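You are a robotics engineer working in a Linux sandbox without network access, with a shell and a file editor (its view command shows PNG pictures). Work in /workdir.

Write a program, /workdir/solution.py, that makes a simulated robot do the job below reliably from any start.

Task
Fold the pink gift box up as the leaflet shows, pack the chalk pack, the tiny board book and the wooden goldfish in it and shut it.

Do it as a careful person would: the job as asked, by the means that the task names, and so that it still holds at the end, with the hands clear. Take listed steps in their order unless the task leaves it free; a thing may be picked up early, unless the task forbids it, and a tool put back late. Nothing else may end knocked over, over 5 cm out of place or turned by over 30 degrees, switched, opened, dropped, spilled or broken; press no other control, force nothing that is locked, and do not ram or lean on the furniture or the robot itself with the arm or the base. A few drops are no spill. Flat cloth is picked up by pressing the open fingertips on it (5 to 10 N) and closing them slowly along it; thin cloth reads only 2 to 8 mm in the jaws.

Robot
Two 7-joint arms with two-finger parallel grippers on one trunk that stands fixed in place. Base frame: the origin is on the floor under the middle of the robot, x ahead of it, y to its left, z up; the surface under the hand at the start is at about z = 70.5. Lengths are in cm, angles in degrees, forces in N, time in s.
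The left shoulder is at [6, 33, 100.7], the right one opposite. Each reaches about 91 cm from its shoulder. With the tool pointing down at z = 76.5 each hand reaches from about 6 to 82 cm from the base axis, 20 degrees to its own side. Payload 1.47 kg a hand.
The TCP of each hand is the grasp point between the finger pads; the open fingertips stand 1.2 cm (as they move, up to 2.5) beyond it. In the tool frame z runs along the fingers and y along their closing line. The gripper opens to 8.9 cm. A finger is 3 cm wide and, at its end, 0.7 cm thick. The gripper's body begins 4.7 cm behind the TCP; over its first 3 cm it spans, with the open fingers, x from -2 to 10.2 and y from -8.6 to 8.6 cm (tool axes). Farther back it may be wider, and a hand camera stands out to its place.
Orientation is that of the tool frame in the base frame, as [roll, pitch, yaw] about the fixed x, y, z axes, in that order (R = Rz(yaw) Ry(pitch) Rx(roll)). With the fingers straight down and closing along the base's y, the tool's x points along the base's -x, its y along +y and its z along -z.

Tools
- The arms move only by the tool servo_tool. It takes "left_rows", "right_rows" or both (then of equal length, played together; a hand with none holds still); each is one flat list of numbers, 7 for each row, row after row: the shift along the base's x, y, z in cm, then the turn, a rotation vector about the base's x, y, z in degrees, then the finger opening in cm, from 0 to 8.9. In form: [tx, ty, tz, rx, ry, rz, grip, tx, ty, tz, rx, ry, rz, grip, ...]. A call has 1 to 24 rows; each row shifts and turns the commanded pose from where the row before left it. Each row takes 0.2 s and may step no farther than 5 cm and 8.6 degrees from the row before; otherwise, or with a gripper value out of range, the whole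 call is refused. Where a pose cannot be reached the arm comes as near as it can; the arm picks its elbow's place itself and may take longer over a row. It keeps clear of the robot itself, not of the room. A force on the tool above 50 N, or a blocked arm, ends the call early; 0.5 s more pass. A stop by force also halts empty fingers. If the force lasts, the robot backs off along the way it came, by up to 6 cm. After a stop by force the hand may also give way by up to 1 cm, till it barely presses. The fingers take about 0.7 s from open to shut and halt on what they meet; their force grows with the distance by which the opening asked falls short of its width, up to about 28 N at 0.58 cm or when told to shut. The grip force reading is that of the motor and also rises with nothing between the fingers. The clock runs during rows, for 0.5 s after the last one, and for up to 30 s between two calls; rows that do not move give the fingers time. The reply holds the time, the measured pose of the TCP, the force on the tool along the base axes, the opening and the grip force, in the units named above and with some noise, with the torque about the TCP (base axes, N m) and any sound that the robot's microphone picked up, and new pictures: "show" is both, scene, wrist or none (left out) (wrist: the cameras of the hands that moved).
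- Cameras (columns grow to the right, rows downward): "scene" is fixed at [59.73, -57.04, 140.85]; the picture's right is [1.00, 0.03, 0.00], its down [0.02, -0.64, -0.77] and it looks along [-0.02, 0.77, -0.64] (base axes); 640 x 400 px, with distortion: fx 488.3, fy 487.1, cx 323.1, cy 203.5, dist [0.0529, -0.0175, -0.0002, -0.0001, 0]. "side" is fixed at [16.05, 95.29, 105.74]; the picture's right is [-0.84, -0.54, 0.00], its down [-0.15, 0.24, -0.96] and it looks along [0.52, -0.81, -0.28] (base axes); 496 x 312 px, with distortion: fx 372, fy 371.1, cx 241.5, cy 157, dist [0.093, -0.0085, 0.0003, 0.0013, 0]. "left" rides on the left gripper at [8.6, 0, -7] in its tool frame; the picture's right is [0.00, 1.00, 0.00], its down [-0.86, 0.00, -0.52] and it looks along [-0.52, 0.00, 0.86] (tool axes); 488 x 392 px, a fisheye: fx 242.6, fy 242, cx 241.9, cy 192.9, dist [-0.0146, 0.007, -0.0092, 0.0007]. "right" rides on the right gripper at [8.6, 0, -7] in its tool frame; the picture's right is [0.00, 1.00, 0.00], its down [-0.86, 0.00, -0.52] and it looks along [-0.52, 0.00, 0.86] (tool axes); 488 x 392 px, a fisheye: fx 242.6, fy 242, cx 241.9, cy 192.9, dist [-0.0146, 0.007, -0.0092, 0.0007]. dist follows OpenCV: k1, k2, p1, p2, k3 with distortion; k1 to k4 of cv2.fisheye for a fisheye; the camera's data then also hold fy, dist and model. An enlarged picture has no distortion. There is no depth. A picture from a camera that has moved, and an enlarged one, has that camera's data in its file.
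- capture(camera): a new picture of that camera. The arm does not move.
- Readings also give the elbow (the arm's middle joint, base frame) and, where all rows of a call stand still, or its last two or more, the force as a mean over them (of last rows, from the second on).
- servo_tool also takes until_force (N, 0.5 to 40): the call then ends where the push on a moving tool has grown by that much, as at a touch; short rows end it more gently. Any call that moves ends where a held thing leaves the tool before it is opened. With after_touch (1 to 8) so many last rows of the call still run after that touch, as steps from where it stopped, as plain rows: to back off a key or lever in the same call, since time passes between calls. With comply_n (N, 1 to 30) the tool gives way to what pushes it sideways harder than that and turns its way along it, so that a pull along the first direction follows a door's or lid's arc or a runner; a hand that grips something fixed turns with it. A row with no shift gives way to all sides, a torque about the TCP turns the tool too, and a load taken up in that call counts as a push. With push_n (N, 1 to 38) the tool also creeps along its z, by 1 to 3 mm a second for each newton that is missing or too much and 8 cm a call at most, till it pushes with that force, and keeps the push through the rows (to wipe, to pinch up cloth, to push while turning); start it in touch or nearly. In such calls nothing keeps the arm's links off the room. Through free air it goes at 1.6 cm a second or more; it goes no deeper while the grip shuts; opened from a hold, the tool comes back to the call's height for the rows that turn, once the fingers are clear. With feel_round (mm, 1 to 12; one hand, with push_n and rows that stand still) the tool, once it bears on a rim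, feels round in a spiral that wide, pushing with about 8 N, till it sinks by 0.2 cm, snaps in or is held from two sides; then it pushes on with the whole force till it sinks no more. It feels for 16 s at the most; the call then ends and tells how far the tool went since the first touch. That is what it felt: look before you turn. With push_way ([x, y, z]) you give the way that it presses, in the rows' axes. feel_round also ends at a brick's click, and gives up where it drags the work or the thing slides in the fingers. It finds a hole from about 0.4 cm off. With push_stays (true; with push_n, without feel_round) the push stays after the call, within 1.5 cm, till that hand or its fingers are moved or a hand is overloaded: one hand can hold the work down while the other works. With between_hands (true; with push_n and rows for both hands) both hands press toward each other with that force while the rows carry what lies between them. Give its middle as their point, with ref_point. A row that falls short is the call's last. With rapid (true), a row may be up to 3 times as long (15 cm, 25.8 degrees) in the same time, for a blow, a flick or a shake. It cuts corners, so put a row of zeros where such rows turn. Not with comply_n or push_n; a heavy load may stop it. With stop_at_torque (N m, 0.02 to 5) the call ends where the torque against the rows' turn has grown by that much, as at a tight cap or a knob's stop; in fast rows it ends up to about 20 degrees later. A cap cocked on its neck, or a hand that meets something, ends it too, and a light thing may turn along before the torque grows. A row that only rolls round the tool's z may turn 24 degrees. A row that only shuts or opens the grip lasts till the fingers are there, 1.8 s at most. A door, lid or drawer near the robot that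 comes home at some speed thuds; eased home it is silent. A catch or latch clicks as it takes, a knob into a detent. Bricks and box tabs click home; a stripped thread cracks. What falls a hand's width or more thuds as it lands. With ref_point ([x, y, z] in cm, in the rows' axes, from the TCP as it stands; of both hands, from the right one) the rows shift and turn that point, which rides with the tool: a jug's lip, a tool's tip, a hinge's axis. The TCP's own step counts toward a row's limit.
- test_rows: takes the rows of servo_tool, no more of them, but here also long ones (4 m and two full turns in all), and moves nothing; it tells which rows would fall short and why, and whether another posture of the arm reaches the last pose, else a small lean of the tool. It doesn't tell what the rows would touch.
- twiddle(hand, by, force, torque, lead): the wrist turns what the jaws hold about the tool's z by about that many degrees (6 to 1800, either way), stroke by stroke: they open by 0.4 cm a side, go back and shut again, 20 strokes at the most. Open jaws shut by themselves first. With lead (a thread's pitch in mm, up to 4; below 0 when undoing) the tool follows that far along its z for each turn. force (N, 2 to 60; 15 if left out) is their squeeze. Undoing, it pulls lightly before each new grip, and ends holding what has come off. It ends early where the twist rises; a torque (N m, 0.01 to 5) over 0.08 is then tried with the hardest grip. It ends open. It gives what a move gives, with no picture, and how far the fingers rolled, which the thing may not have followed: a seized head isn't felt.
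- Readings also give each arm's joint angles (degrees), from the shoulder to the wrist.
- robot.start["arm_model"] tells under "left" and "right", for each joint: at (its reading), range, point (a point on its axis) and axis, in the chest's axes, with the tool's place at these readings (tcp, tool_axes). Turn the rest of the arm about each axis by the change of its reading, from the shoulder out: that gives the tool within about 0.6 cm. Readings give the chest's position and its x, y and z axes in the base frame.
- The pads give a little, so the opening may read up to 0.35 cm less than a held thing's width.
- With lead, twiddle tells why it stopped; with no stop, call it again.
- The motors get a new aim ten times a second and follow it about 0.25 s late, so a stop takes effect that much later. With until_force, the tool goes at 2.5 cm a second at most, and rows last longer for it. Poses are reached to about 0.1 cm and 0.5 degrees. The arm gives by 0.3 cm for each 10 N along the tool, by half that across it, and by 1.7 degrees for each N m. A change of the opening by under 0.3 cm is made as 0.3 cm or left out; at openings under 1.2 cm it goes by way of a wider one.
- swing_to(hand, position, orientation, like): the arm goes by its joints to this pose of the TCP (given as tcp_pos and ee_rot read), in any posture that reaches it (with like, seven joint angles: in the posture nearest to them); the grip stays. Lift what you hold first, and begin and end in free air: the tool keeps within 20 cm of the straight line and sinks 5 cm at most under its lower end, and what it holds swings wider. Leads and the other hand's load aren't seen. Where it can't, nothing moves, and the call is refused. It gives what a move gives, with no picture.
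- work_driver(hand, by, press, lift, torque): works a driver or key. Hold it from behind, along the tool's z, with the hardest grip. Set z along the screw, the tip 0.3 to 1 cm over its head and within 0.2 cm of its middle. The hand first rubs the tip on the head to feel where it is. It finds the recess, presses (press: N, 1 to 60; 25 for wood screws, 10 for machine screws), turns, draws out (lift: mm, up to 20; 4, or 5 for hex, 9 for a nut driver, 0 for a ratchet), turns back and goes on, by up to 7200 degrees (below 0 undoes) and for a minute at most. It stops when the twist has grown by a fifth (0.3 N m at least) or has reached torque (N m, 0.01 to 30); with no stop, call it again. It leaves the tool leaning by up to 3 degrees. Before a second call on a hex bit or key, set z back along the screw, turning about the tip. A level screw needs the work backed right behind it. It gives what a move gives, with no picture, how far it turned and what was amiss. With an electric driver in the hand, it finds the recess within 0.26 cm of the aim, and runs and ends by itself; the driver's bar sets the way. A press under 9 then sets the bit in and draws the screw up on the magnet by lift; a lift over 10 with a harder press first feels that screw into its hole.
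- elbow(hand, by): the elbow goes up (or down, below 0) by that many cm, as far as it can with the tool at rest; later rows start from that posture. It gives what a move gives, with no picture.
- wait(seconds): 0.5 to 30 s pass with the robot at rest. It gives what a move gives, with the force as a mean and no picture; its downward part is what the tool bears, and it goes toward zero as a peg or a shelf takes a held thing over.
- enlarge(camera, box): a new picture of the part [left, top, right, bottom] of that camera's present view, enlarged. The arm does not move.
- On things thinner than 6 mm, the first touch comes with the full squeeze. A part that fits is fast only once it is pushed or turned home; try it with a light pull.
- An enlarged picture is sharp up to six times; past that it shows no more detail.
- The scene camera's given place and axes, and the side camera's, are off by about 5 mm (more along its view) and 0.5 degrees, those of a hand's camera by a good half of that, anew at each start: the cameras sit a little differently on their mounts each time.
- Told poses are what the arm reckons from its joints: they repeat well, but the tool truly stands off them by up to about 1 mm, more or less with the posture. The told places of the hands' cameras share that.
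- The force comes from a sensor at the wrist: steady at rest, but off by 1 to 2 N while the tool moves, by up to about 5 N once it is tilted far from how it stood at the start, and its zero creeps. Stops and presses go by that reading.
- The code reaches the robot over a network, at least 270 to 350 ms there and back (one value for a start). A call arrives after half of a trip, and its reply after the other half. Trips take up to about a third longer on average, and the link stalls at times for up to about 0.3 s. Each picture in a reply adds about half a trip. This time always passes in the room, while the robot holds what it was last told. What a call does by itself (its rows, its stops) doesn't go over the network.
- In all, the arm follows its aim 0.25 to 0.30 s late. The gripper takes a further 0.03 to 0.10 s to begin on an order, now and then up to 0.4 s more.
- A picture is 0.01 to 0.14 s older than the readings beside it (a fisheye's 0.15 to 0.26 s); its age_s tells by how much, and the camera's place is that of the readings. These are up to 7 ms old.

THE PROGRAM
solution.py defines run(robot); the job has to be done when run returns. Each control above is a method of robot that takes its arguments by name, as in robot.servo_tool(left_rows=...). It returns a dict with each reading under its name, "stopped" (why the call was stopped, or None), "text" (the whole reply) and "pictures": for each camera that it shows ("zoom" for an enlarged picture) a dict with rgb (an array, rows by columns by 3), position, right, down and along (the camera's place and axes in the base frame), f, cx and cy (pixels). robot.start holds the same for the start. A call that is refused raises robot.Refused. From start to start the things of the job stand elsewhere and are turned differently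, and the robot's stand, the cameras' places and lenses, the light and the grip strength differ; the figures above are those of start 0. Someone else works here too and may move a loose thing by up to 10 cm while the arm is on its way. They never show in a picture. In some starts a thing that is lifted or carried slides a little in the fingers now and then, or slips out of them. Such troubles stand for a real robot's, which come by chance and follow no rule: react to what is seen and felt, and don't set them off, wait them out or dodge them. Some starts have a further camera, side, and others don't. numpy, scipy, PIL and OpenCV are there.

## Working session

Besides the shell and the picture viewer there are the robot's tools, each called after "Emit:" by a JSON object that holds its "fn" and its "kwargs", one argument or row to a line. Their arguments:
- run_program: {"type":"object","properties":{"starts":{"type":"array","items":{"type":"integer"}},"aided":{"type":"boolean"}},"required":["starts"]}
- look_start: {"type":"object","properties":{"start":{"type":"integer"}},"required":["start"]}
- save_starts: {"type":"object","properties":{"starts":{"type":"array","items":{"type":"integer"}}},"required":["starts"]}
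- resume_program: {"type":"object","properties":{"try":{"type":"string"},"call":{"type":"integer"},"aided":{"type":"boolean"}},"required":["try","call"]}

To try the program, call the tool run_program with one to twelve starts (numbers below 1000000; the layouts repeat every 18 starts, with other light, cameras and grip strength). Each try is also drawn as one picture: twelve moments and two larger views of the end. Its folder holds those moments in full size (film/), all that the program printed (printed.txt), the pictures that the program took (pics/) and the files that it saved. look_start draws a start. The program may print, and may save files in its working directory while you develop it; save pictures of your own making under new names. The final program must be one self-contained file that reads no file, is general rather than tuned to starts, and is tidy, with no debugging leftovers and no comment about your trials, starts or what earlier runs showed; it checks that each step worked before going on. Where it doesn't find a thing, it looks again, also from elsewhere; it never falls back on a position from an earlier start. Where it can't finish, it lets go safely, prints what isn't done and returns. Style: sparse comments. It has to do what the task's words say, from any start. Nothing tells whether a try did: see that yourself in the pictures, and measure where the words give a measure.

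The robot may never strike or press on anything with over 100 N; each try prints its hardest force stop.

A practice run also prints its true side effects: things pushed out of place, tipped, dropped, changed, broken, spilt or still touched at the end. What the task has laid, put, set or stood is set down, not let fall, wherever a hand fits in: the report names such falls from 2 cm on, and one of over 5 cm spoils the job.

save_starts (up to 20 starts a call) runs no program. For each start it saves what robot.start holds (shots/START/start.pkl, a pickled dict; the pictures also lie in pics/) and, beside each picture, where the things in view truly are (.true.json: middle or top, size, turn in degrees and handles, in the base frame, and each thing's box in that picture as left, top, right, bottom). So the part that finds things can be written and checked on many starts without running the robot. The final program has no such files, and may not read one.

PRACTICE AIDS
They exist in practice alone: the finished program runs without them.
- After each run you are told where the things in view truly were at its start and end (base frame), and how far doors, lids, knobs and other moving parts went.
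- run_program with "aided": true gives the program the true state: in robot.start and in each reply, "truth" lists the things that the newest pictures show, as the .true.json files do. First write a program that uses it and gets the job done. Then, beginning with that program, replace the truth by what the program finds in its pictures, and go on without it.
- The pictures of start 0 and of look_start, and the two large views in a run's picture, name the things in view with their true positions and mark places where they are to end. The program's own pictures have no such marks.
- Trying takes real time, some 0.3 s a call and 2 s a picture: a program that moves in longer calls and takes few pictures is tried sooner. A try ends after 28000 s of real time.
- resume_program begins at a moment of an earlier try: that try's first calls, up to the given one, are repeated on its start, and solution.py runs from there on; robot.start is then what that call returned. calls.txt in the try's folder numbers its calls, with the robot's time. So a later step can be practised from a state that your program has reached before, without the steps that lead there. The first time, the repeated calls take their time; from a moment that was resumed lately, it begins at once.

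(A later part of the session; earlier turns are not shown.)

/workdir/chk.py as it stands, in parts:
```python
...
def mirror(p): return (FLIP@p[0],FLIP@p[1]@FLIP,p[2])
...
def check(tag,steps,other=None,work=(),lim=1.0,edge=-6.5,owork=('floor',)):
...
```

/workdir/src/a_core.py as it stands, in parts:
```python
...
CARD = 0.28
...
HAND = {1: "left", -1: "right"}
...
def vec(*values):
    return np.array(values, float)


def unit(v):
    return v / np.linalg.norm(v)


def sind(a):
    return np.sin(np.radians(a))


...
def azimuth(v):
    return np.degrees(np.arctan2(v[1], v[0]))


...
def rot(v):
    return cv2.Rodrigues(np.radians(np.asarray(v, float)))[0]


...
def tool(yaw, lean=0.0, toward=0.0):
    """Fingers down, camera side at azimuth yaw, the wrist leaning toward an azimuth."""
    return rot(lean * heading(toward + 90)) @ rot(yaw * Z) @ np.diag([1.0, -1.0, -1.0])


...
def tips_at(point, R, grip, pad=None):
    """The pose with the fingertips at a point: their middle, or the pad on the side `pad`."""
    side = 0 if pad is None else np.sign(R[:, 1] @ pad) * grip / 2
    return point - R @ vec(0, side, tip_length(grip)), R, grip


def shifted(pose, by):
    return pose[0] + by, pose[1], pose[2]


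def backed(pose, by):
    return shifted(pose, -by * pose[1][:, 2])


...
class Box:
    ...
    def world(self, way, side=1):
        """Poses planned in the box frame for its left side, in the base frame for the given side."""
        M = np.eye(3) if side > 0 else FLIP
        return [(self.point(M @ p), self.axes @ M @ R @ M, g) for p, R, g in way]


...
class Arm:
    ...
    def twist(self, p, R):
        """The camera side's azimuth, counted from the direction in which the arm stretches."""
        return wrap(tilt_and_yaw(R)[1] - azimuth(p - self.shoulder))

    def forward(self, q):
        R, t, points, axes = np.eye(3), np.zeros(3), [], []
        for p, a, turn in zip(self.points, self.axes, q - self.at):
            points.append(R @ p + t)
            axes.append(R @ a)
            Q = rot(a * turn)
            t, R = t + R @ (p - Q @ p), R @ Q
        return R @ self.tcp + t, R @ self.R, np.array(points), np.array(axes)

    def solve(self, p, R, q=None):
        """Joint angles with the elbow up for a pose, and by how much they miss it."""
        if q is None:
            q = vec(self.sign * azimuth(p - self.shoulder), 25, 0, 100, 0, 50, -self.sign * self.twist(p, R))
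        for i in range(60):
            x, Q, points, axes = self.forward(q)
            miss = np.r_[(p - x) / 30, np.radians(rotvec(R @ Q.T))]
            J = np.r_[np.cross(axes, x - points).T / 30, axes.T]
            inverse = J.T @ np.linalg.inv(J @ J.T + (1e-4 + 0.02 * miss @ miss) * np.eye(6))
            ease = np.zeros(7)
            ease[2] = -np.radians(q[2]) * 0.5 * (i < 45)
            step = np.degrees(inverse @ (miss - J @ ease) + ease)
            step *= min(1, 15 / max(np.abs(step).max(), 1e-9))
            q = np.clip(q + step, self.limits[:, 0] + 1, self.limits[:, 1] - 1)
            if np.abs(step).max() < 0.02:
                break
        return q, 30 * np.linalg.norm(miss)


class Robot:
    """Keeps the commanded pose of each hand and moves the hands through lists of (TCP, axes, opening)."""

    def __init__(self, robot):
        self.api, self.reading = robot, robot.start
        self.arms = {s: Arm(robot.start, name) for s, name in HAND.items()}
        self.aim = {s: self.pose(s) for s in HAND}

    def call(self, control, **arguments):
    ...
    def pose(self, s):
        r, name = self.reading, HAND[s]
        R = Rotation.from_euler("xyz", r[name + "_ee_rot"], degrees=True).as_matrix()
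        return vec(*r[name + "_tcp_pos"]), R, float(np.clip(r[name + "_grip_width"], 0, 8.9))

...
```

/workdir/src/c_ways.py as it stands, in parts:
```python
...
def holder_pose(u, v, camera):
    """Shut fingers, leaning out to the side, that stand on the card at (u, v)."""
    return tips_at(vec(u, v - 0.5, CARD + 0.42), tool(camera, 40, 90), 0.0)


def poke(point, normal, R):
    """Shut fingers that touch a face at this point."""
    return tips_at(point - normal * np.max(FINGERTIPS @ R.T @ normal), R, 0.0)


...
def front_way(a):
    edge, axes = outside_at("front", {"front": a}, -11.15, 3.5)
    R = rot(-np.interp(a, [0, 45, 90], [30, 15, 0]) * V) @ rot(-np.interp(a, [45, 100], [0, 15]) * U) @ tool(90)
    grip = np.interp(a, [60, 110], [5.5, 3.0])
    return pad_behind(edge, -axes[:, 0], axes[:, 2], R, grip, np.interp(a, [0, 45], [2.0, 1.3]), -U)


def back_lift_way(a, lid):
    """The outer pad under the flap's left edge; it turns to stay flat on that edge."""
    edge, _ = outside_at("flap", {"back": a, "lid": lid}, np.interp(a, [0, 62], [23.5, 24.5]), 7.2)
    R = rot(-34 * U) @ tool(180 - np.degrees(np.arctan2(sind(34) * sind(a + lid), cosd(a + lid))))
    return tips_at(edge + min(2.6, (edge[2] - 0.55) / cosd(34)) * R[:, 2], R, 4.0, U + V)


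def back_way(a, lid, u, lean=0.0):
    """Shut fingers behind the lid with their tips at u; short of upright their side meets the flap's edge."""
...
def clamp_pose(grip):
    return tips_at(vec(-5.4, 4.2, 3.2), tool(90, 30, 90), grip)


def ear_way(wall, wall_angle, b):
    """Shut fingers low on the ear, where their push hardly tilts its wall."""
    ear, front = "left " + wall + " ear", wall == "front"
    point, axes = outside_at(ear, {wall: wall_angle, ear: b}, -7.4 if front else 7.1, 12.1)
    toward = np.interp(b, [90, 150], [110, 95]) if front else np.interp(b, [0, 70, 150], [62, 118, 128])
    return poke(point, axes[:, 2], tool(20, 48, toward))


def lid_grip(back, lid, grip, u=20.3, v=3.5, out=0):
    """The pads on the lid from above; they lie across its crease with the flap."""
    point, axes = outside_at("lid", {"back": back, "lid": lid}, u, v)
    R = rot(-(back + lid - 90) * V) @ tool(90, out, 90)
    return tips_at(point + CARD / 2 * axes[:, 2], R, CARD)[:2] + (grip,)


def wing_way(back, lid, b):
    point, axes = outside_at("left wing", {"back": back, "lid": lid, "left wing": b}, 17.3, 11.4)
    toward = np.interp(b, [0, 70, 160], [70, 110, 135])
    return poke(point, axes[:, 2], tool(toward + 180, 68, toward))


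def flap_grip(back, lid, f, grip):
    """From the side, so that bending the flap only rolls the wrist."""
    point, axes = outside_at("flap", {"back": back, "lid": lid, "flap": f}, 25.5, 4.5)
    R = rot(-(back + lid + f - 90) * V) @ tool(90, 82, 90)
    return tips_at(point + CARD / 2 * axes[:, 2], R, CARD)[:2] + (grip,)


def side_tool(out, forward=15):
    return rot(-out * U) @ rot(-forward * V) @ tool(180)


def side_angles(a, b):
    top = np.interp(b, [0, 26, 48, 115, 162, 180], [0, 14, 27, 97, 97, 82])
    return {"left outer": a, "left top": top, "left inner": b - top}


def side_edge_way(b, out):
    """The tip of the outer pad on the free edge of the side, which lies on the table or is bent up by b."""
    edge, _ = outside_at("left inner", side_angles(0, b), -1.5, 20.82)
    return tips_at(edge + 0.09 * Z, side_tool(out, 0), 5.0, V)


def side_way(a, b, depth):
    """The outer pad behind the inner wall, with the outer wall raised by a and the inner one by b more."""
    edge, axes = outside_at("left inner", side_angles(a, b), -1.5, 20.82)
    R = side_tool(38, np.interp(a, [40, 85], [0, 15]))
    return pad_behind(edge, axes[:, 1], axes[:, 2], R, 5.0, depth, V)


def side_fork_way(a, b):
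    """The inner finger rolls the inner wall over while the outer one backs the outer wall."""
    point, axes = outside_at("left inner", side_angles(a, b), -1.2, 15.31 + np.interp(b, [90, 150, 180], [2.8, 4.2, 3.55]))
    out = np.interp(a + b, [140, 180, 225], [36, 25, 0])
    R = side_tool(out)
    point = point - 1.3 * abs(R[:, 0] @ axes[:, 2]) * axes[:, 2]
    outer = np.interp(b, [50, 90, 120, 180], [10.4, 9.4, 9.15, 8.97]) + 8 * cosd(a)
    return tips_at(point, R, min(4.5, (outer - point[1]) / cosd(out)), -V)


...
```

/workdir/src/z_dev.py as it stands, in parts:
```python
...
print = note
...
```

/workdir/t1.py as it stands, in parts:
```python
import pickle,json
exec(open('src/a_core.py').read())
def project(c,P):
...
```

```bash
cd /workdir && cp -r src src_v1 && python3 - <<'EOF'
s=open('src/a_core.py').read()
a=s.index("    def forward(self, q):"); b=s.index("class Robot:")
new='''    def forward(self, q):
        R, t, points, axes = np.tile(np.eye(3), (len(q), 1, 1)), np.zeros((len(q), 3)), [], []
        for p, a, turn in zip(self.points, self.axes, np.radians(q - self.at).T):
            points.append(R @ p + t)
            axes.append(R @ a)
            R = R @ Rotation.from_rotvec(np.outer(turn, a)).as_matrix()
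            t = points[-1] - R @ p
        return R @ self.tcp + t, R @ self.R, np.stack(points, 1), np.stack(axes, 1)

    def solve(self, poses, spare=1.0):
        """Elbow-up joint angles for each pose, kept `spare` from their limits, and by how much they miss it."""
        p, R = np.array([pose[0] for pose in poses]), np.array([pose[1] for pose in poses])
        q = np.array([(self.sign * azimuth(a - self.shoulder), 25, 0, 100, 0, 50, -self.sign * self.twist(a, b))
                      for a, b in zip(p, R)])
        for i in range(40):
            x, Q, points, axes = self.forward(q)
            miss = np.c_[(p - x) / 30, Rotation.from_matrix(R @ Q.mT).as_rotvec()][..., None]
            J = np.concatenate([np.cross(axes, x[:, None] - points) / 30, axes], 2).mT
            ease = -np.radians(q * [0, 0, 0.5 * (i < 25), 0, 0, 0, 0])[..., None]
            damping = (1e-4 + 0.02 * miss.mT @ miss) * np.eye(6)
            step = np.degrees(J.mT @ np.linalg.solve(J @ J.mT + damping, miss - J @ ease) + ease)[..., 0]
            step /= np.maximum(1, np.abs(step).max(1, keepdims=True) / 15)
            q = np.clip(q + step, self.limits[:, 0] + spare, self.limits[:, 1] - spare)
        return q, 30 * np.linalg.norm(miss[..., 0], axis=1)


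'''
open('src/a_core.py','w').write(s[:a]+new+s[b:])
EOF
python3 -c "import numpy,scipy,cv2,sys;print(numpy.__version__,scipy.__version__,cv2.__version__,sys.version)"
cat > r2.py <<'EOF'
exec(open('src/a_core.py').read()); exec(open('src/c_ways.py').read())
import pickle,time
st=pickle.load(open('shots/2/start.pkl','rb'))
A={s:Arm(st,n) for s,n in HAND.items()}
def backing(u): return poke(vec(u, 0, 4.3), -U, tool(-30, 60, 55))
ways={
'drag':[tips_at(vec(0, 11.7, CARD), tool(90), 8.4)],
'hold1':[holder_pose(2.8,1.5,0)],
'front':[front_way(a) for a in(0,45,90,148)],
'hold2':[holder_pose(-1.2,2,180)],
'hold3':[holder_pose(0,14.2,180)],
'prise':[poke(vec(20.2,10.2,0),-U,tool(108.5))],
'lift':[back_lift_way(0,20),back_lift_way(63,40)],
'back':[back_way(30,25,23),back_way(60,40,23.6),back_way(128,40,25.4),back_way(70,18,12,24),back_way(143,18,11.6,5)],
'clamp':[shifted(clamp_pose(3.5),9*Z),clamp_pose(0)],
'bear':[shifted(backed(ear_way('back',83,-20),7),4*Z)]+[ear_way('back',83,b) for b in(-20,30,90,158)],
'fear':[shifted(backed(ear_way('front',90,-20),7),4*Z)]+[ear_way('front',90,b) for b in(-20,30,90,158)],
'square':[backed(lid_grip(75,18,7),9),lid_grip(75,18,0),lid_grip(98,-20,0)],
'side':[side_edge_way(0,8),side_way(10,25,2),side_way(50,25,2.6),side_way(90,110,2),side_fork_way(90,120),side_fork_way(90,180)],
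'pinch':[backed(lid_grip(90,0,7,20.5,3,30),9),lid_grip(90,0,0,20.5,3,30)],
'wing':[shifted(backed(wing_way(90,0,-25),8),3*Z)]+[wing_way(90,0,b) for b in(-25,70,160)],
'backing':[backed(backing(7.5),6),backing(5.5)],
'bend':[backed(flap_grip(90,0,0,6),9),flap_grip(90,0,0,0),flap_grip(90,0,92,0)],
'tuck':[tips_at(vec(5,1,25),tool(90,15,90),7),tips_at(vec(-1,1,9),tool(90),7)],
'stow':[tips_at(vec(.9,-3,h),tool(180,10,180),4) for h in(1,11)],
}
if __name__=='__main__':
  XS=(42,48,53,57); YS=(14,22,29,36); PH=(-30,-15,0,15,30)
  for k,w in ways.items():
    for s in (1,-1):
      poses=[p for x in XS for y in YS for ph in PH for p in Box(x,y,ph).world(w,s)]
      poses=[(p+1.5*unit(p-15*R[:,2]-A[s].shoulder),R) for p,R,g in poses]
      q,m=A[s].solve(poses,5); m=m.reshape(len(XS),len(YS),len(PH),-1).max(-1)
      print('%-7s %s '%(k,HAND[s][0])+' || '.join(' '.join(''.join('#' if v<.1 else '.' for v in r) for r in mx) for mx in m))
EOF
time python3 r2.py
```

```text
2.3.5 1.16.1 4.12.0 3.13.15 (main, Aug  5 2026, 12:25:43) [GCC 15.3.0]
drag    l ##### ##### ##### ##### || ##### ##### ##### ##### || ##### ##### ##### ##### || ##### ##### ##### #####
drag    r ##### .#### .#### .###. || ##### ##### .#### .#... || ##### ##### .##.. ..... || ##### ####. ##... .....
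hold1   l ##### ##### ##### ##### || ##### ##### ##### ##### || ##### ##### ##### ##### || ##### ##### ##### #####
hold1   r ##### ##### ##### ####. || ##### ##### ####. ###.. || ##### ####. ###.. ##... || ####. ####. ###.. .....
front   l ##... ###.. ##... ###.. || ###.. ###.. ####. ##### || ####. ####. ##### ##### || ####. ##### ##### #####
front   r ...## ...## ....# ..... || ..### ...## ....# ..... || ..### ....# ..... ..... || ..### ..... ..... .....
hold2   l #.... ##... ##... ###.. || #...# ##... ##... ###.. || #..## ##..# ##... ###.. || #..## ##.## ##..# ###.#
hold2   r ####. ####. ###.. ##... || ####. ###.. ##... ###.. || ###.. ##... ##... ###.. || ###.. #.... ##... ##...
hold3   l ##... ###.. ####. ##### || ##... ###.. ####. ####. || ##... ###.. ###.. ####. || ##... ###.. .##.. .###.
hold3   r ####. ####. ####. ###.. || ###.. ###.. ###.. ###.. || ###.. ###.. ###.. ##... || ###.# ###.. ##... #....
prise   l ##### ##### ##### ##### || ##### ##### ##### ##### || ..### .#### .#### ##### || ...## ...## ...## ....#
prise   r ###.. .#... ..... ..... || ##... #.... ..... ..... || #.... #.... ..... ..... || #.... ..... ..... .....
lift    l ##..# ###.# ####. ##### || .#..# .##.. .###. .###. || ..#.. ..#.. ...#. ...#. || ..... ..... ...#. .....
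lift    r #.... #.... ##... ##... || #.... ..... ##... #.... || ..... #.... #.... ..... || ..... #.... ..... .....
back    l ##### ##### ##### ##### || ##### ##### ##### ##### || ...## ##### ##### ##### || ..... ....# #...# #....
back    r #.... ..... ..... ..... || ..... ..... ..... ..... || ..... ..... ..... ..... || ..... ..... ..... .....
clamp   l ##### ##### ##### ##### || ##### ##### ##### ##### || ##### ##### ##### ##### || ##### ##### ##### #####
clamp   r ##### ##### ##### ##### || ##### ##### ##### ##### || ##### ##### ##### .###. || ##### ##### ##### .##..
bear    l .#### .#### .#### ..### || ..### ..### ..### ...## || ..### ...## ...## ....# || ...## ...## ....# ....#
bear    r ####. ####. ###.. .##.. || ###.. ###.. ###.. .#... || ###.. ###.. ##... .#... || ##... ##... ##... #....
fear    l ###.. ####. ####. ##### || ####. ####. ##### ##### || ##### ##### ##### ##### || ##### ##### ##### #####
fear    r .#### .#### .#### ##### || .#### ##### ##### ##### || ##### ##### ##### ####. || ##### ##### ####. ####.
square  l ##### ##### ##### ##### || ##### ##### ##### ##### || ##### ##### ##### ##### || ##### ##### ##### #####
square  r ##### .#... ..... ..... || ###.. #.... ..... ..... || #.... ..... ..... ..... || ..... ..... ..... .....
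side    l #.... ##... ##... ###.. || #.... ##... ##... ###.. || #.... ##... ##... .##.. || #.... ##... .#... .##..
side    r #.... ##... ##... ##... || #.... ##... ##... .#... || #.... ##... #.... ..... || #.... #.... #.... .....
pinch   l ##### ##### ##### ##### || ##### ##### ##### ##### || ##### ##### ##### ##### || ##### ##### ##### .####
pinch   r ##### ##### ####. .##.. || ##### ####. ####. ##... || ####. ####. ###.. #.... || ####. ###.. ##... .....
wing    l .##.. ..##. ..##. ...## || ..### ..### ...## ....# || ...## ...## ...## ....# || ...## ...## ....# ....#
wing    r ####. ####. ###.. ###.. || ###.. ###.. ###.. ###.. || ###.. ###.. ###.. ##... || ###.. ##... ##... ##...
backing l .#### .#### .#### ..### || ..### ..### ...## ...## || ...## ...## ....# ....# || ....# ....# ....# .....
backing r ###.. ###.. ##... ##... || ##... ##... ##... #.... || ##... ##... #.... ..... || #.... #.... #.... .....
bend    l ##### ##### ##### .#### || ##### .#### .#### ..### || .#### .#### ..### ..### || .#### ..### ..### ...##
bend    r ..### .#### .#### ..##. || .#### .#### .#.#. ##.#. || .###. .###. .###. ###.. || .###. .###. ###.. ###..
tuck    l ##### ##### ##### ##### || ##### ##### ##### ##### || ##### ##### ##### ##### || ##### ##### ##### #####
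tuck    r .#### .#### .##.. ..... || ##### .##.. ..... ..... || ####. ..... ..... ..... || ##... ..... ..... .....
stow    l .#### #.### #.### ##.## || .#### #.### #.### ##.## || .#### #.### #.### ##.## || .#### #.### #.### ##.##
stow    r ##### ##### ....# ..... || ##### ..### ..... ..... || ##### ....# ..... ..... || .#### ..... ..... .....
real	0m2.682s
user	0m2.671s
sys	0m0.059s
```

```bash
cd /workdir && python3 - <<'EOF'
s=open('src/c_ways.py').read()
s=s.replace("return rot(-out * U) @ rot(-forward * V) @ tool(180)","return rot(-out * U) @ rot(-forward * V) @ tool(0)")
s=s.replace("def side_tool(out, forward=15):","def side_tool(out, forward):")
s=s.replace("    R = side_tool(out)\n","    R = side_tool(out, np.interp(out, [10, 36], [24, 15]))\n")
s=s.replace("tool(180 - np.degrees(np.arctan2(sind(34)","tool(-np.degrees(np.arctan2(sind(34)")
s=s.replace('side_angles(a, b), -1.2, 15.31','side_angles(a, b), -1.5, 15.31')
open('src/c_ways.py','w').write(s)
EOF
cat > c5.py <<'EOF'
exec(open('chk.py').read())
F={'front':85}
E={'front':90,'back':83,'lid':0,**{h+' '+k:90 for h in('left','right') for k in('front ear','back ear')}}
sw=['left inner','left outer','left top']
cl=mirror(clamp_pose(.28))
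check('side lift',[(a,side_way(a,20,np.interp(a,[10,40,90],[2,2.6,3])),{**E,**side_angles(a,20)}) for a in(10,30,60,90)],cl,sw,lim=1.5,owork=('front',))
check('side top',[(b,side_way(90,b,np.interp(b,[25,110],[3,2.1])),{**E,**side_angles(90,b)}) for b in(25,50,80,110)],cl,sw,lim=1.5,owork=('front',))
for bk,l in((83,0),(90,0),(90,4)):
  check('fork %d %d'%(bk,l),[(b,side_fork_way(90,b),{**E,'back':bk,'lid':l,**side_angles(90,b)}) for b in(72,95,120,150,168,180)],cl,sw,lim=2,owork=('front',))
check('seat',[(0,tips_at(vec(-1,8.5,6.2),tool(90),0),{**E,'back':90,**side_angles(90,180)})],cl,sw,lim=2,owork=('front',))
for cam in (180,205,225,250,270):
  h=mirror(holder_pose(-1.2,2,cam))
  check('lift %d'%cam,[(a,back_lift_way(a,40),{**F,'back':a,'lid':40}) for a in(15,30,45,63)],h,['flap'],lim=1.5)
  h=mirror(holder_pose(0,14.2,cam))
  check('  back',[(a,back_way(a,l,u,ln),{**F,'back':a,'lid':l}) for a,l,u,ln in((60,40,23.6,0),(95,40,24.4,0),(128,40,25.4,0),(100,18,12,15),(143,18,11.6,5))],h,['flap','lid'],lim=1.5,owork=('right outer','right top'))
check('front',[(a,front_way(a),{'front':a}) for a in(0,45,90,120,148)],mirror(holder_pose(2.8,1.5,0)),['front'],lim=1.5,edge=-7)
EOF
python3 c5.py
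```

```text
side lift | hands 8.4@90 | other link/front 0.2@10; other f-/right front ear 0.8@10; other f+/right front ear 0.8@10; other link/right front ear 1.0@10
side top | hands 5.1@110 | other link/front 0.2@25; other f-/right front ear 0.8@25; other f+/right front ear 0.8@25; link/left top 1.0@110; other link/right front ear 1.0@25; link/left inner 1.0@110; link/left outer 1.2@110; f-/left front ear 1.2@110
fork 83 0 | hands 5.6@150 | link/left outer 0.1@150; link/left inner 0.1@180; other link/front 0.2@72; link/left top 0.2@150; f+/left front ear 0.3@180; f-/left front ear 0.3@180; link/left front ear 0.4@180; link/front 0.6@168; f+/front 0.6@180; other f-/right front ear 0.8@72; f-/front 0.8@180; other f+/right front ear 0.8@72; other link/right front ear 1.0@72; f-/left back ear 1.0@168; f+/left back ear 1.0@180; f+/floor 1.4@168; f-/floor 1.5@168; f+/table 1.7@168; f-/table 1.7@168
fork 90 0 | hands 5.6@150 | link/left outer 0.1@150; link/left inner 0.1@180; other link/front 0.2@72; link/left top 0.2@150; f+/left front ear 0.3@180; f-/left front ear 0.3@180; link/left front ear 0.4@180; link/front 0.6@168; f+/front 0.6@180; f+/left back ear 0.7@180; f-/left back ear 0.7@180; other f-/right front ear 0.8@72; f-/front 0.8@180; other f+/right front ear 0.8@72; other link/right front ear 1.0@72; f+/floor 1.4@168; f-/floor 1.5@168; f+/table 1.7@168; f-/table 1.7@168; cam/flap 1.8@120; cam/left wing 1.8@95; cam/lid 1.9@150
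fork 90 4 | hands 5.6@150 | link/left outer 0.1@150; link/left inner 0.1@180; other link/front 0.2@72; link/left top 0.2@150; f+/left front ear 0.3@180; f-/left front ear 0.3@180; link/left front ear 0.4@180; link/front 0.6@168; f+/front 0.6@180; f+/left back ear 0.7@180; f-/left back ear 0.7@180; other f-/right front ear 0.8@72; f-/front 0.8@180; other f+/right front ear 0.8@72; cam/flap 0.9@120; other link/right front ear 1.0@72; cam/lid 1.1@150; cam/left wing 1.3@150; f+/floor 1.4@168; f-/floor 1.5@168; f+/table 1.7@168; f-/table 1.7@168
seat | hands 7.5@0 | other link/front 0.2@0; other f-/right front ear 0.8@0; other f+/right front ear 0.8@0; other link/right front ear 1.0@0; link/lid 1.2@0; link/left wing 1.2@0; body/lid 1.3@0; body/left wing 1.3@0; f-/left front ear 1.3@0; link/flap 1.4@0; body/flap 1.6@0; f+/left front ear 1.6@0
lift 180 | hands 10.5@63 | f-/lid 0.0@45; link/flap 0.4@45; f-/left wing 0.7@30
  back | hands 7.3@143 | other f-/right inner 0.3@60; f+/back 0.4@143; f-/back 0.4@143; other f+/right back ear 0.9@143; link/flap 1.4@60; other f-/right back ear 1.4@143
lift 205 | hands 10.3@63 | f-/lid 0.0@45; other body/right front ear 0.2@15; link/flap 0.4@45; other body/front 0.4@15; f-/left wing 0.7@30; other link/right front ear 1.4@15
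  back | hands 7.1@143 | other f-/right inner 0.1@60; f+/back 0.4@143; f-/back 0.4@143; other f+/right inner 0.8@60; other f+/right back ear 1.0@143; link/flap 1.4@60
lift 225 | hands 10.4@63 | f-/lid 0.0@45; other body/front 0.0@15; other body/right front ear 0.0@15; other link/front 0.2@15; other link/right front ear 0.2@15; link/flap 0.4@45; f-/left wing 0.7@30
  back | hands 7.4@143 | other f-/right inner 0.0@60; other f+/right inner 0.4@60; f+/back 0.4@143; f-/back 0.4@143; other f+/right back ear 1.1@143; link/flap 1.4@60
lift 250 | hands 7.3@63 | f-/lid 0.0@45; other link/front 0.0@15; other body/front 0.0@15; other link/right front ear 0.0@15; other body/right front ear 0.2@15; link/flap 0.4@45; f-/left wing 0.7@30
  back | hands 5.5@143 | other f-/right inner 0.0@60; other f+/right inner 0.1@60; f+/back 0.4@143; f-/back 0.4@143; other f+/right back ear 1.1@143; other cam/right wing 1.4@95; link/flap 1.4@60
lift 270 | hands 6.6@63 | f-/lid 0.0@45; other link/front 0.0@15; other body/front 0.0@15; other body/right front ear 0.1@15; link/flap 0.4@45; f-/left wing 0.7@30; other link/right front ear 1.4@15
  back | hands 5.4@143 | other f+/right inner 0.0@60; other f-/right inner 0.0@60; other cam/right wing 0.0@100; f+/back 0.4@143; f-/back 0.4@143; other f+/right back ear 1.0@143; link/flap 1.4@60
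front | hands 2.9@148 | f+/floor 0.7@0; f+/table 1.0@0; other f+/back 1.0@0; other body/front 1.2@148; other f-/back 1.2@0; other body/right front ear 1.3@148
```

```bash
cd /workdir; ls; ls src dev; wc -l src/*; cat build.sh lg; cat src/a_core.py
```

```text
build.sh
c1.py
c2.py
c3.py
c4.py
c5.py
chk.py
dev
lg
mont.py
o1.py
opt.py
pics
r1.py
r2.py
runs
shots
solution.py
src
src_v1
start0
t1.py
tools_geom.py
tools_lay.py
tools_sheet.py
v
dev:
e1.py
e2.py
e3.py
e4.py
e5.py
e6.py
e7.py
keep_x10.py
keep_x12.py
lib.py
x1.py
x10.py
x11.py
x12.py
x2.py
x3.py
x4.py
x5.py
x6.py
x7.py
x8.py
x9.py

src:
a_core.py
c_ways.py
d_ops.py
z_dev.py
  294 src/a_core.py
  137 src/c_ways.py
  355 src/d_ops.py
   73 src/z_dev.py
  859 total
#!/bin/bash
# dev build: ./build.sh dev/xN.py
cd /workdir; cat src/[a-y]_*.py src/z_dev.py $1 > solution.py; python3 -m pyflakes solution.py 2>/dev/null | grep -v redefinition; python3 -c "import ast;ast.parse(open('solution.py').read())"
#!/bin/bash
cd /workdir; for d in $(ls -d runs/* | tail -${1:-1}); do echo "== $d"; cat $d/log.txt; done
"""Fold the pink mailer box, pack the three toys from the tray in it and shut it."""
import re

import cv2
import numpy as np
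from scipy.spatial.transform import Rotation

TABLE = 70.5
TRAY = 71.1
CARD = 0.28
TOYS = {"chalk pack": (7.5, 4.2, 1.6), "wooden goldfish": (6.7, 3.6, 1.6), "tiny board book": (5.2, 5.2, 1.7)}
HAND = {1: "left", -1: "right"}
U, V, Z = np.eye(3)
FLIP = np.diag([1.0, -1.0, 1.0])


class Failed(Exception):
    pass


# ---------------------------------------------------------------- geometry

def vec(*values):
    return np.array(values, float)


def unit(v):
    return v / np.linalg.norm(v)


def sind(a):
    return np.sin(np.radians(a))


def cosd(a):
    return np.cos(np.radians(a))


def wrap(a):
    return (a + 180) % 360 - 180


def azimuth(v):
    return np.degrees(np.arctan2(v[1], v[0]))


def heading(a):
    return vec(cosd(a), sind(a), 0)


def rot(v):
    return cv2.Rodrigues(np.radians(np.asarray(v, float)))[0]


def rotvec(R):
    return np.degrees(Rotation.from_matrix(R).as_rotvec())


def span(a, b, step):
    return np.linspace(a, b, int(np.ceil(abs(b - a) / step)) + 1)


def tool(yaw, lean=0.0, toward=0.0):
    """Fingers down, camera side at azimuth yaw, the wrist leaning toward an azimuth."""
    return rot(lean * heading(toward + 90)) @ rot(yaw * Z) @ np.diag([1.0, -1.0, -1.0])


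def tilt_and_yaw(R):
    axis = np.cross(-Z, R[:, 2])
    size = np.linalg.norm(axis)
    tilt = axis / max(size, 1e-9) * np.degrees(np.arctan2(size, -R[2, 2]))
    return tilt, azimuth(rot(-tilt) @ R[:, 0])


def tip_length(grip):
    """How far the fingertips stand beyond the TCP."""
    return np.sqrt(5.5 ** 2 - (grip / 2 - 0.9) ** 2) - 2.99


def tips_at(point, R, grip, pad=None):
    """The pose with the fingertips at a point: their middle, or the pad on the side `pad`."""
    side = 0 if pad is None else np.sign(R[:, 1] @ pad) * grip / 2
    return point - R @ vec(0, side, tip_length(grip)), R, grip


def shifted(pose, by):
    return pose[0] + by, pose[1], pose[2]


def backed(pose, by):
    return shifted(pose, -by * pose[1][:, 2])


# ---------------------------------------------------------------- the blank

def _both(half):
    return half + [(u, -v) for u, v in reversed(half) if v]


def _panels():
    """name: (parent, point on the crease, crease axis, outline); u runs to the lid, v to the left."""
    notch = [(-11.15 + 1.05 * cosd(a), 1.05 * sind(a)) for a in (90, 60, 30, 0)]
    corner = [(24.65 + 2.1 * sind(a), 5.1 + 2.1 * cosd(a)) for a in (0, 22.5, 45, 67.5, 90)]
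    ear = [(5.68, 8.5), (5.68, 13.0), (6.1, 13.42), (9.38, 13.42), (10.73, 10.95), (10.93, 8.5)]
    panels = {
        "floor": (None, None, None, _both([(-5.4, 8.83), (5.4, 8.83)])),
        "front": ("floor", -5.4 * U, V, _both([(-5.4, 8.5), (-11.15, 8.5)] + notch)),
        "back": ("floor", 5.4 * U, -V, _both([(5.4, 8.5), (11.2, 8.5)])),
        "lid": ("back", 11.2 * U, -V, _both([(11.2, 7.82), (21.55, 7.82)])),
        "flap": ("lid", 21.55 * U, -V, _both([(21.55, 7.2)] + corner)),
    }
    for s, name in HAND.items():
        for part, parent, crease, outline in (
                ("front ear", "front", 8.5, [(-u, v) for u, v in ear]),
                ("back ear", "back", 8.5, ear),
                ("wing", "lid", 7.82, [(11.35, 7.82), (11.6, 8.8), (12.3, 9.85), (13.9, 11.35), (15.9, 12.55),
                                       (19.38, 12.55), (20.97, 7.82)]),
                ("outer", "floor", 8.83, [(-5.53, 8.83), (-5.53, 14.65), (5.53, 14.65), (5.53, 8.83)]),
                ("top", name + " outer", 14.65, [(-5.15, 14.65), (-5.15, 15.31), (5.15, 15.31), (5.15, 14.65)]),
                ("inner", name + " top", 15.31, [(-5.15, 15.31), (-4.85, 20.82), (4.85, 20.82), (5.15, 15.31)])):
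            panels[name + " " + part] = (parent, s * crease * V, s * U, [(u, s * v) for u, v in outline])
    return panels


PANELS = _panels()


def panel_frame(name, angles):
    """Turn and shift that take the flat blank's (u, v, 0) to this panel's middle plane in the box frame."""
    parent, point, axis, _ = PANELS[name]
    if parent is None:
        return np.eye(3), CARD / 2 * Z
    R, t = panel_frame(parent, angles)
    if not angles.get(name):
        return R, t
    Q = rot(axis * angles[name])
    return R @ Q, t + R @ (point - Q @ point)


def outside_at(name, angles, u, v):
    """A point on a panel's outer face, and the panel's axes."""
    R, t = panel_frame(name, angles)
    return t + R @ vec(u, v, -CARD / 2), R


class Box:
    def __init__(self, x, y, yaw):
        self.place = vec(x, y, yaw)
        self.angles = dict.fromkeys(PANELS, 0.0)

    @property
    def centre(self):
        return vec(*self.place[:2], TABLE)

    @property
    def axes(self):
        return rot(self.place[2] * Z)

    def point(self, p):
        return self.centre + np.asarray(p) @ self.axes.T

    def world(self, way, side=1):
        """Poses planned in the box frame for its left side, in the base frame for the given side."""
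        M = np.eye(3) if side > 0 else FLIP
        return [(self.point(M @ p), self.axes @ M @ R @ M, g) for p, R, g in way]


# ---------------------------------------------------------------- the arms

class Arm:
    def __init__(self, start, name):
        model, chest = start["arm_model"][name], vec(*start["chest position"])
        self.sign = 1 if name == "right" else -1
        self.at, self.limits = np.array(model["at"]), np.array(model["range"])
        self.points = np.array(model["point"]) + chest
        self.axes = np.array([unit(vec(*a)) for a in model["axis"]])
        self.tcp = np.array(model["tcp"]) + chest
        self.R = Rotation.from_matrix(np.array(model["tool_axes"]).T).as_matrix()
        self.shoulder = self.points[0]

    def twist(self, p, R):
        """The camera side's azimuth, counted from the direction in which the arm stretches."""
        return wrap(tilt_and_yaw(R)[1] - azimuth(p - self.shoulder))

    def forward(self, q):
        R, t, points, axes = np.tile(np.eye(3), (len(q), 1, 1)), np.zeros((len(q), 3)), [], []
        for p, a, turn in zip(self.points, self.axes, np.radians(q - self.at).T):
            points.append(R @ p + t)
            axes.append(R @ a)
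            R = R @ Rotation.from_rotvec(np.outer(turn, a)).as_matrix()
            t = points[-1] - R @ p
        return R @ self.tcp + t, R @ self.R, np.stack(points, 1), np.stack(axes, 1)

    def solve(self, poses, spare=1.0):
        """Elbow-up joint angles for each pose, kept `spare` from their limits, and by how much they miss it."""
        p, R = np.array([pose[0] for pose in poses]), np.array([pose[1] for pose in poses])
        q = np.array([(self.sign * azimuth(a - self.shoulder), 25, 0, 100, 0, 50, -self.sign * self.twist(a, b))
                      for a, b in zip(p, R)])
        for i in range(40):
            x, Q, points, axes = self.forward(q)
            miss = np.c_[(p - x) / 30, Rotation.from_matrix(R @ Q.mT).as_rotvec()][..., None]
            J = np.concatenate([np.cross(axes, x[:, None] - points) / 30, axes], 2).mT
            ease = -np.radians(q * [0, 0, 0.5 * (i < 25), 0, 0, 0, 0])[..., None]
            damping = (1e-4 + 0.02 * miss.mT @ miss) * np.eye(6)
            step = np.degrees(J.mT @ np.linalg.solve(J @ J.mT + damping, miss - J @ ease) + ease)[..., 0]
            step /= np.maximum(1, np.abs(step).max(1, keepdims=True) / 15)
            q = np.clip(q + step, self.limits[:, 0] + spare, self.limits[:, 1] - spare)
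        return q, 30 * np.linalg.norm(miss[..., 0], axis=1)


class Robot:
    """Keeps the commanded pose of each hand and moves the hands through lists of (TCP, axes, opening)."""

    def __init__(self, robot):
        self.api, self.reading = robot, robot.start
        self.arms = {s: Arm(robot.start, name) for s, name in HAND.items()}
        self.aim = {s: self.pose(s) for s in HAND}

    def call(self, control, **arguments):
        reply = getattr(self.api, control)(**arguments)
        if "left_tcp_pos" in reply:
            self.reading = reply
        return reply

    def pose(self, s):
        r, name = self.reading, HAND[s]
        R = Rotation.from_euler("xyz", r[name + "_ee_rot"], degrees=True).as_matrix()
        return vec(*r[name + "_tcp_pos"]), R, float(np.clip(r[name + "_grip_width"], 0, 8.9))

    def tips(self, s):
        p, R, grip = self.pose(s)
        return p + R[:, 2] * tip_length(grip)

    def force(self, s):
        return vec(*self.reading.get(HAND[s] + "_mean force", self.reading[HAND[s] + "_wrist_force"]))

    def move(self, s, way, step=3.0, turn=7.0, rest=0, carrying=False, **options):
        """Returns why the move was stopped, or None."""
        poses = [self.aim[s]]
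        for p1, R1, g1 in way:
            p, R, g = poses[-1]
            spin = rotvec(R1 @ R.T)
            n = max(1, int(np.ceil(max(np.linalg.norm(p1 - p) / step, np.linalg.norm(spin) / turn) - 1e-6)))
            poses += [(p + (p1 - p) * f, rot(spin * f) @ R, g + (g1 - g) * f) for f in np.arange(1, n + 1) / n]
        poses += poses[-1:] * rest
        while len(poses) > 1:
            part = poses[:25]
            rows = [[*(b[0] - a[0]), *rotvec(b[1] @ a[1].T), b[2]] for a, b in zip(part, part[1:])]
            reply = self.call("servo_tool", **{HAND[s] + "_rows": np.ravel(rows).round(5).tolist()}, **options)
            why = reply["stopped"] or ("out of reach" if "out of reach" in reply["text"] else None)
            self.aim[s] = self.pose(s)[:2] + part[-1][2:] if why else part[-1]
            if why and "left the tool" in why and not carrying:
                row = int(re.search(r"row (\d+)", why + " row 24").group(1))
                return self.move(s, poses[min(row, len(part) - 1):], step, turn, **options)
            if why:
                return why
            poses = poses[24:]
        return None

    def stay(self, s, rows, **options):
        return self.move(s, [self.aim[s]], rest=rows - 1, **options)

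    def settle(self, s):
        """In free air the hand is where it is told to be."""
        self.stay(s, 2)
        self.aim[s] = self.pose(s)[:2] + self.aim[s][2:]

    def swing(self, s, pose):
        p, R, _ = pose
        self.call("swing_to", hand=HAND[s], position=p.tolist(), like=self.arms[s].solve(p, R)[0].tolist(),
                  orientation=Rotation.from_matrix(R).as_euler("xyz", degrees=True).tolist())
        self.aim[s] = (p, R, self.aim[s][2])

    def joints(self, s):
        return vec(*self.reading[HAND[s] + "_joint angles"])

    def straighten(self, s):
        """Takes the arm back to its elbow-up posture if it has wandered off; only well clear of things."""
        natural, miss = self.arms[s].solve(*self.aim[s][:2])
        if miss < 0.1 and np.abs(natural - self.joints(s)).max() > 35:
            self.swing(s, self.aim[s])

    def glide(self, s, pose):
        """A straight move in free air that turns the wrist the way round in which it has room."""
        arm, (p0, R0, g0), (p1, R1, g1) = self.arms[s], self.aim[s], pose
        tilt0, tilt1 = tilt_and_yaw(R0)[0], tilt_and_yaw(R1)[0]
        twist0, twist1 = arm.twist(p0, R0), arm.twist(p1, R1)
        n = int(max(np.linalg.norm(p1 - p0) / 3.5, (np.linalg.norm(tilt1 - tilt0) + abs(twist1 - twist0)) / 7)) + 1
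        way = []
        for f in np.arange(1, n + 1) / n:
            p = p0 + (p1 - p0) * f
            yaw = azimuth(p - arm.shoulder) + twist0 + (twist1 - twist0) * f
            way.append((p, rot(tilt0 + (tilt1 - tilt0) * f) @ tool(yaw), g0 + (g1 - g0) * f))
        return self.move(s, way, step=4.5, turn=8.4)
```

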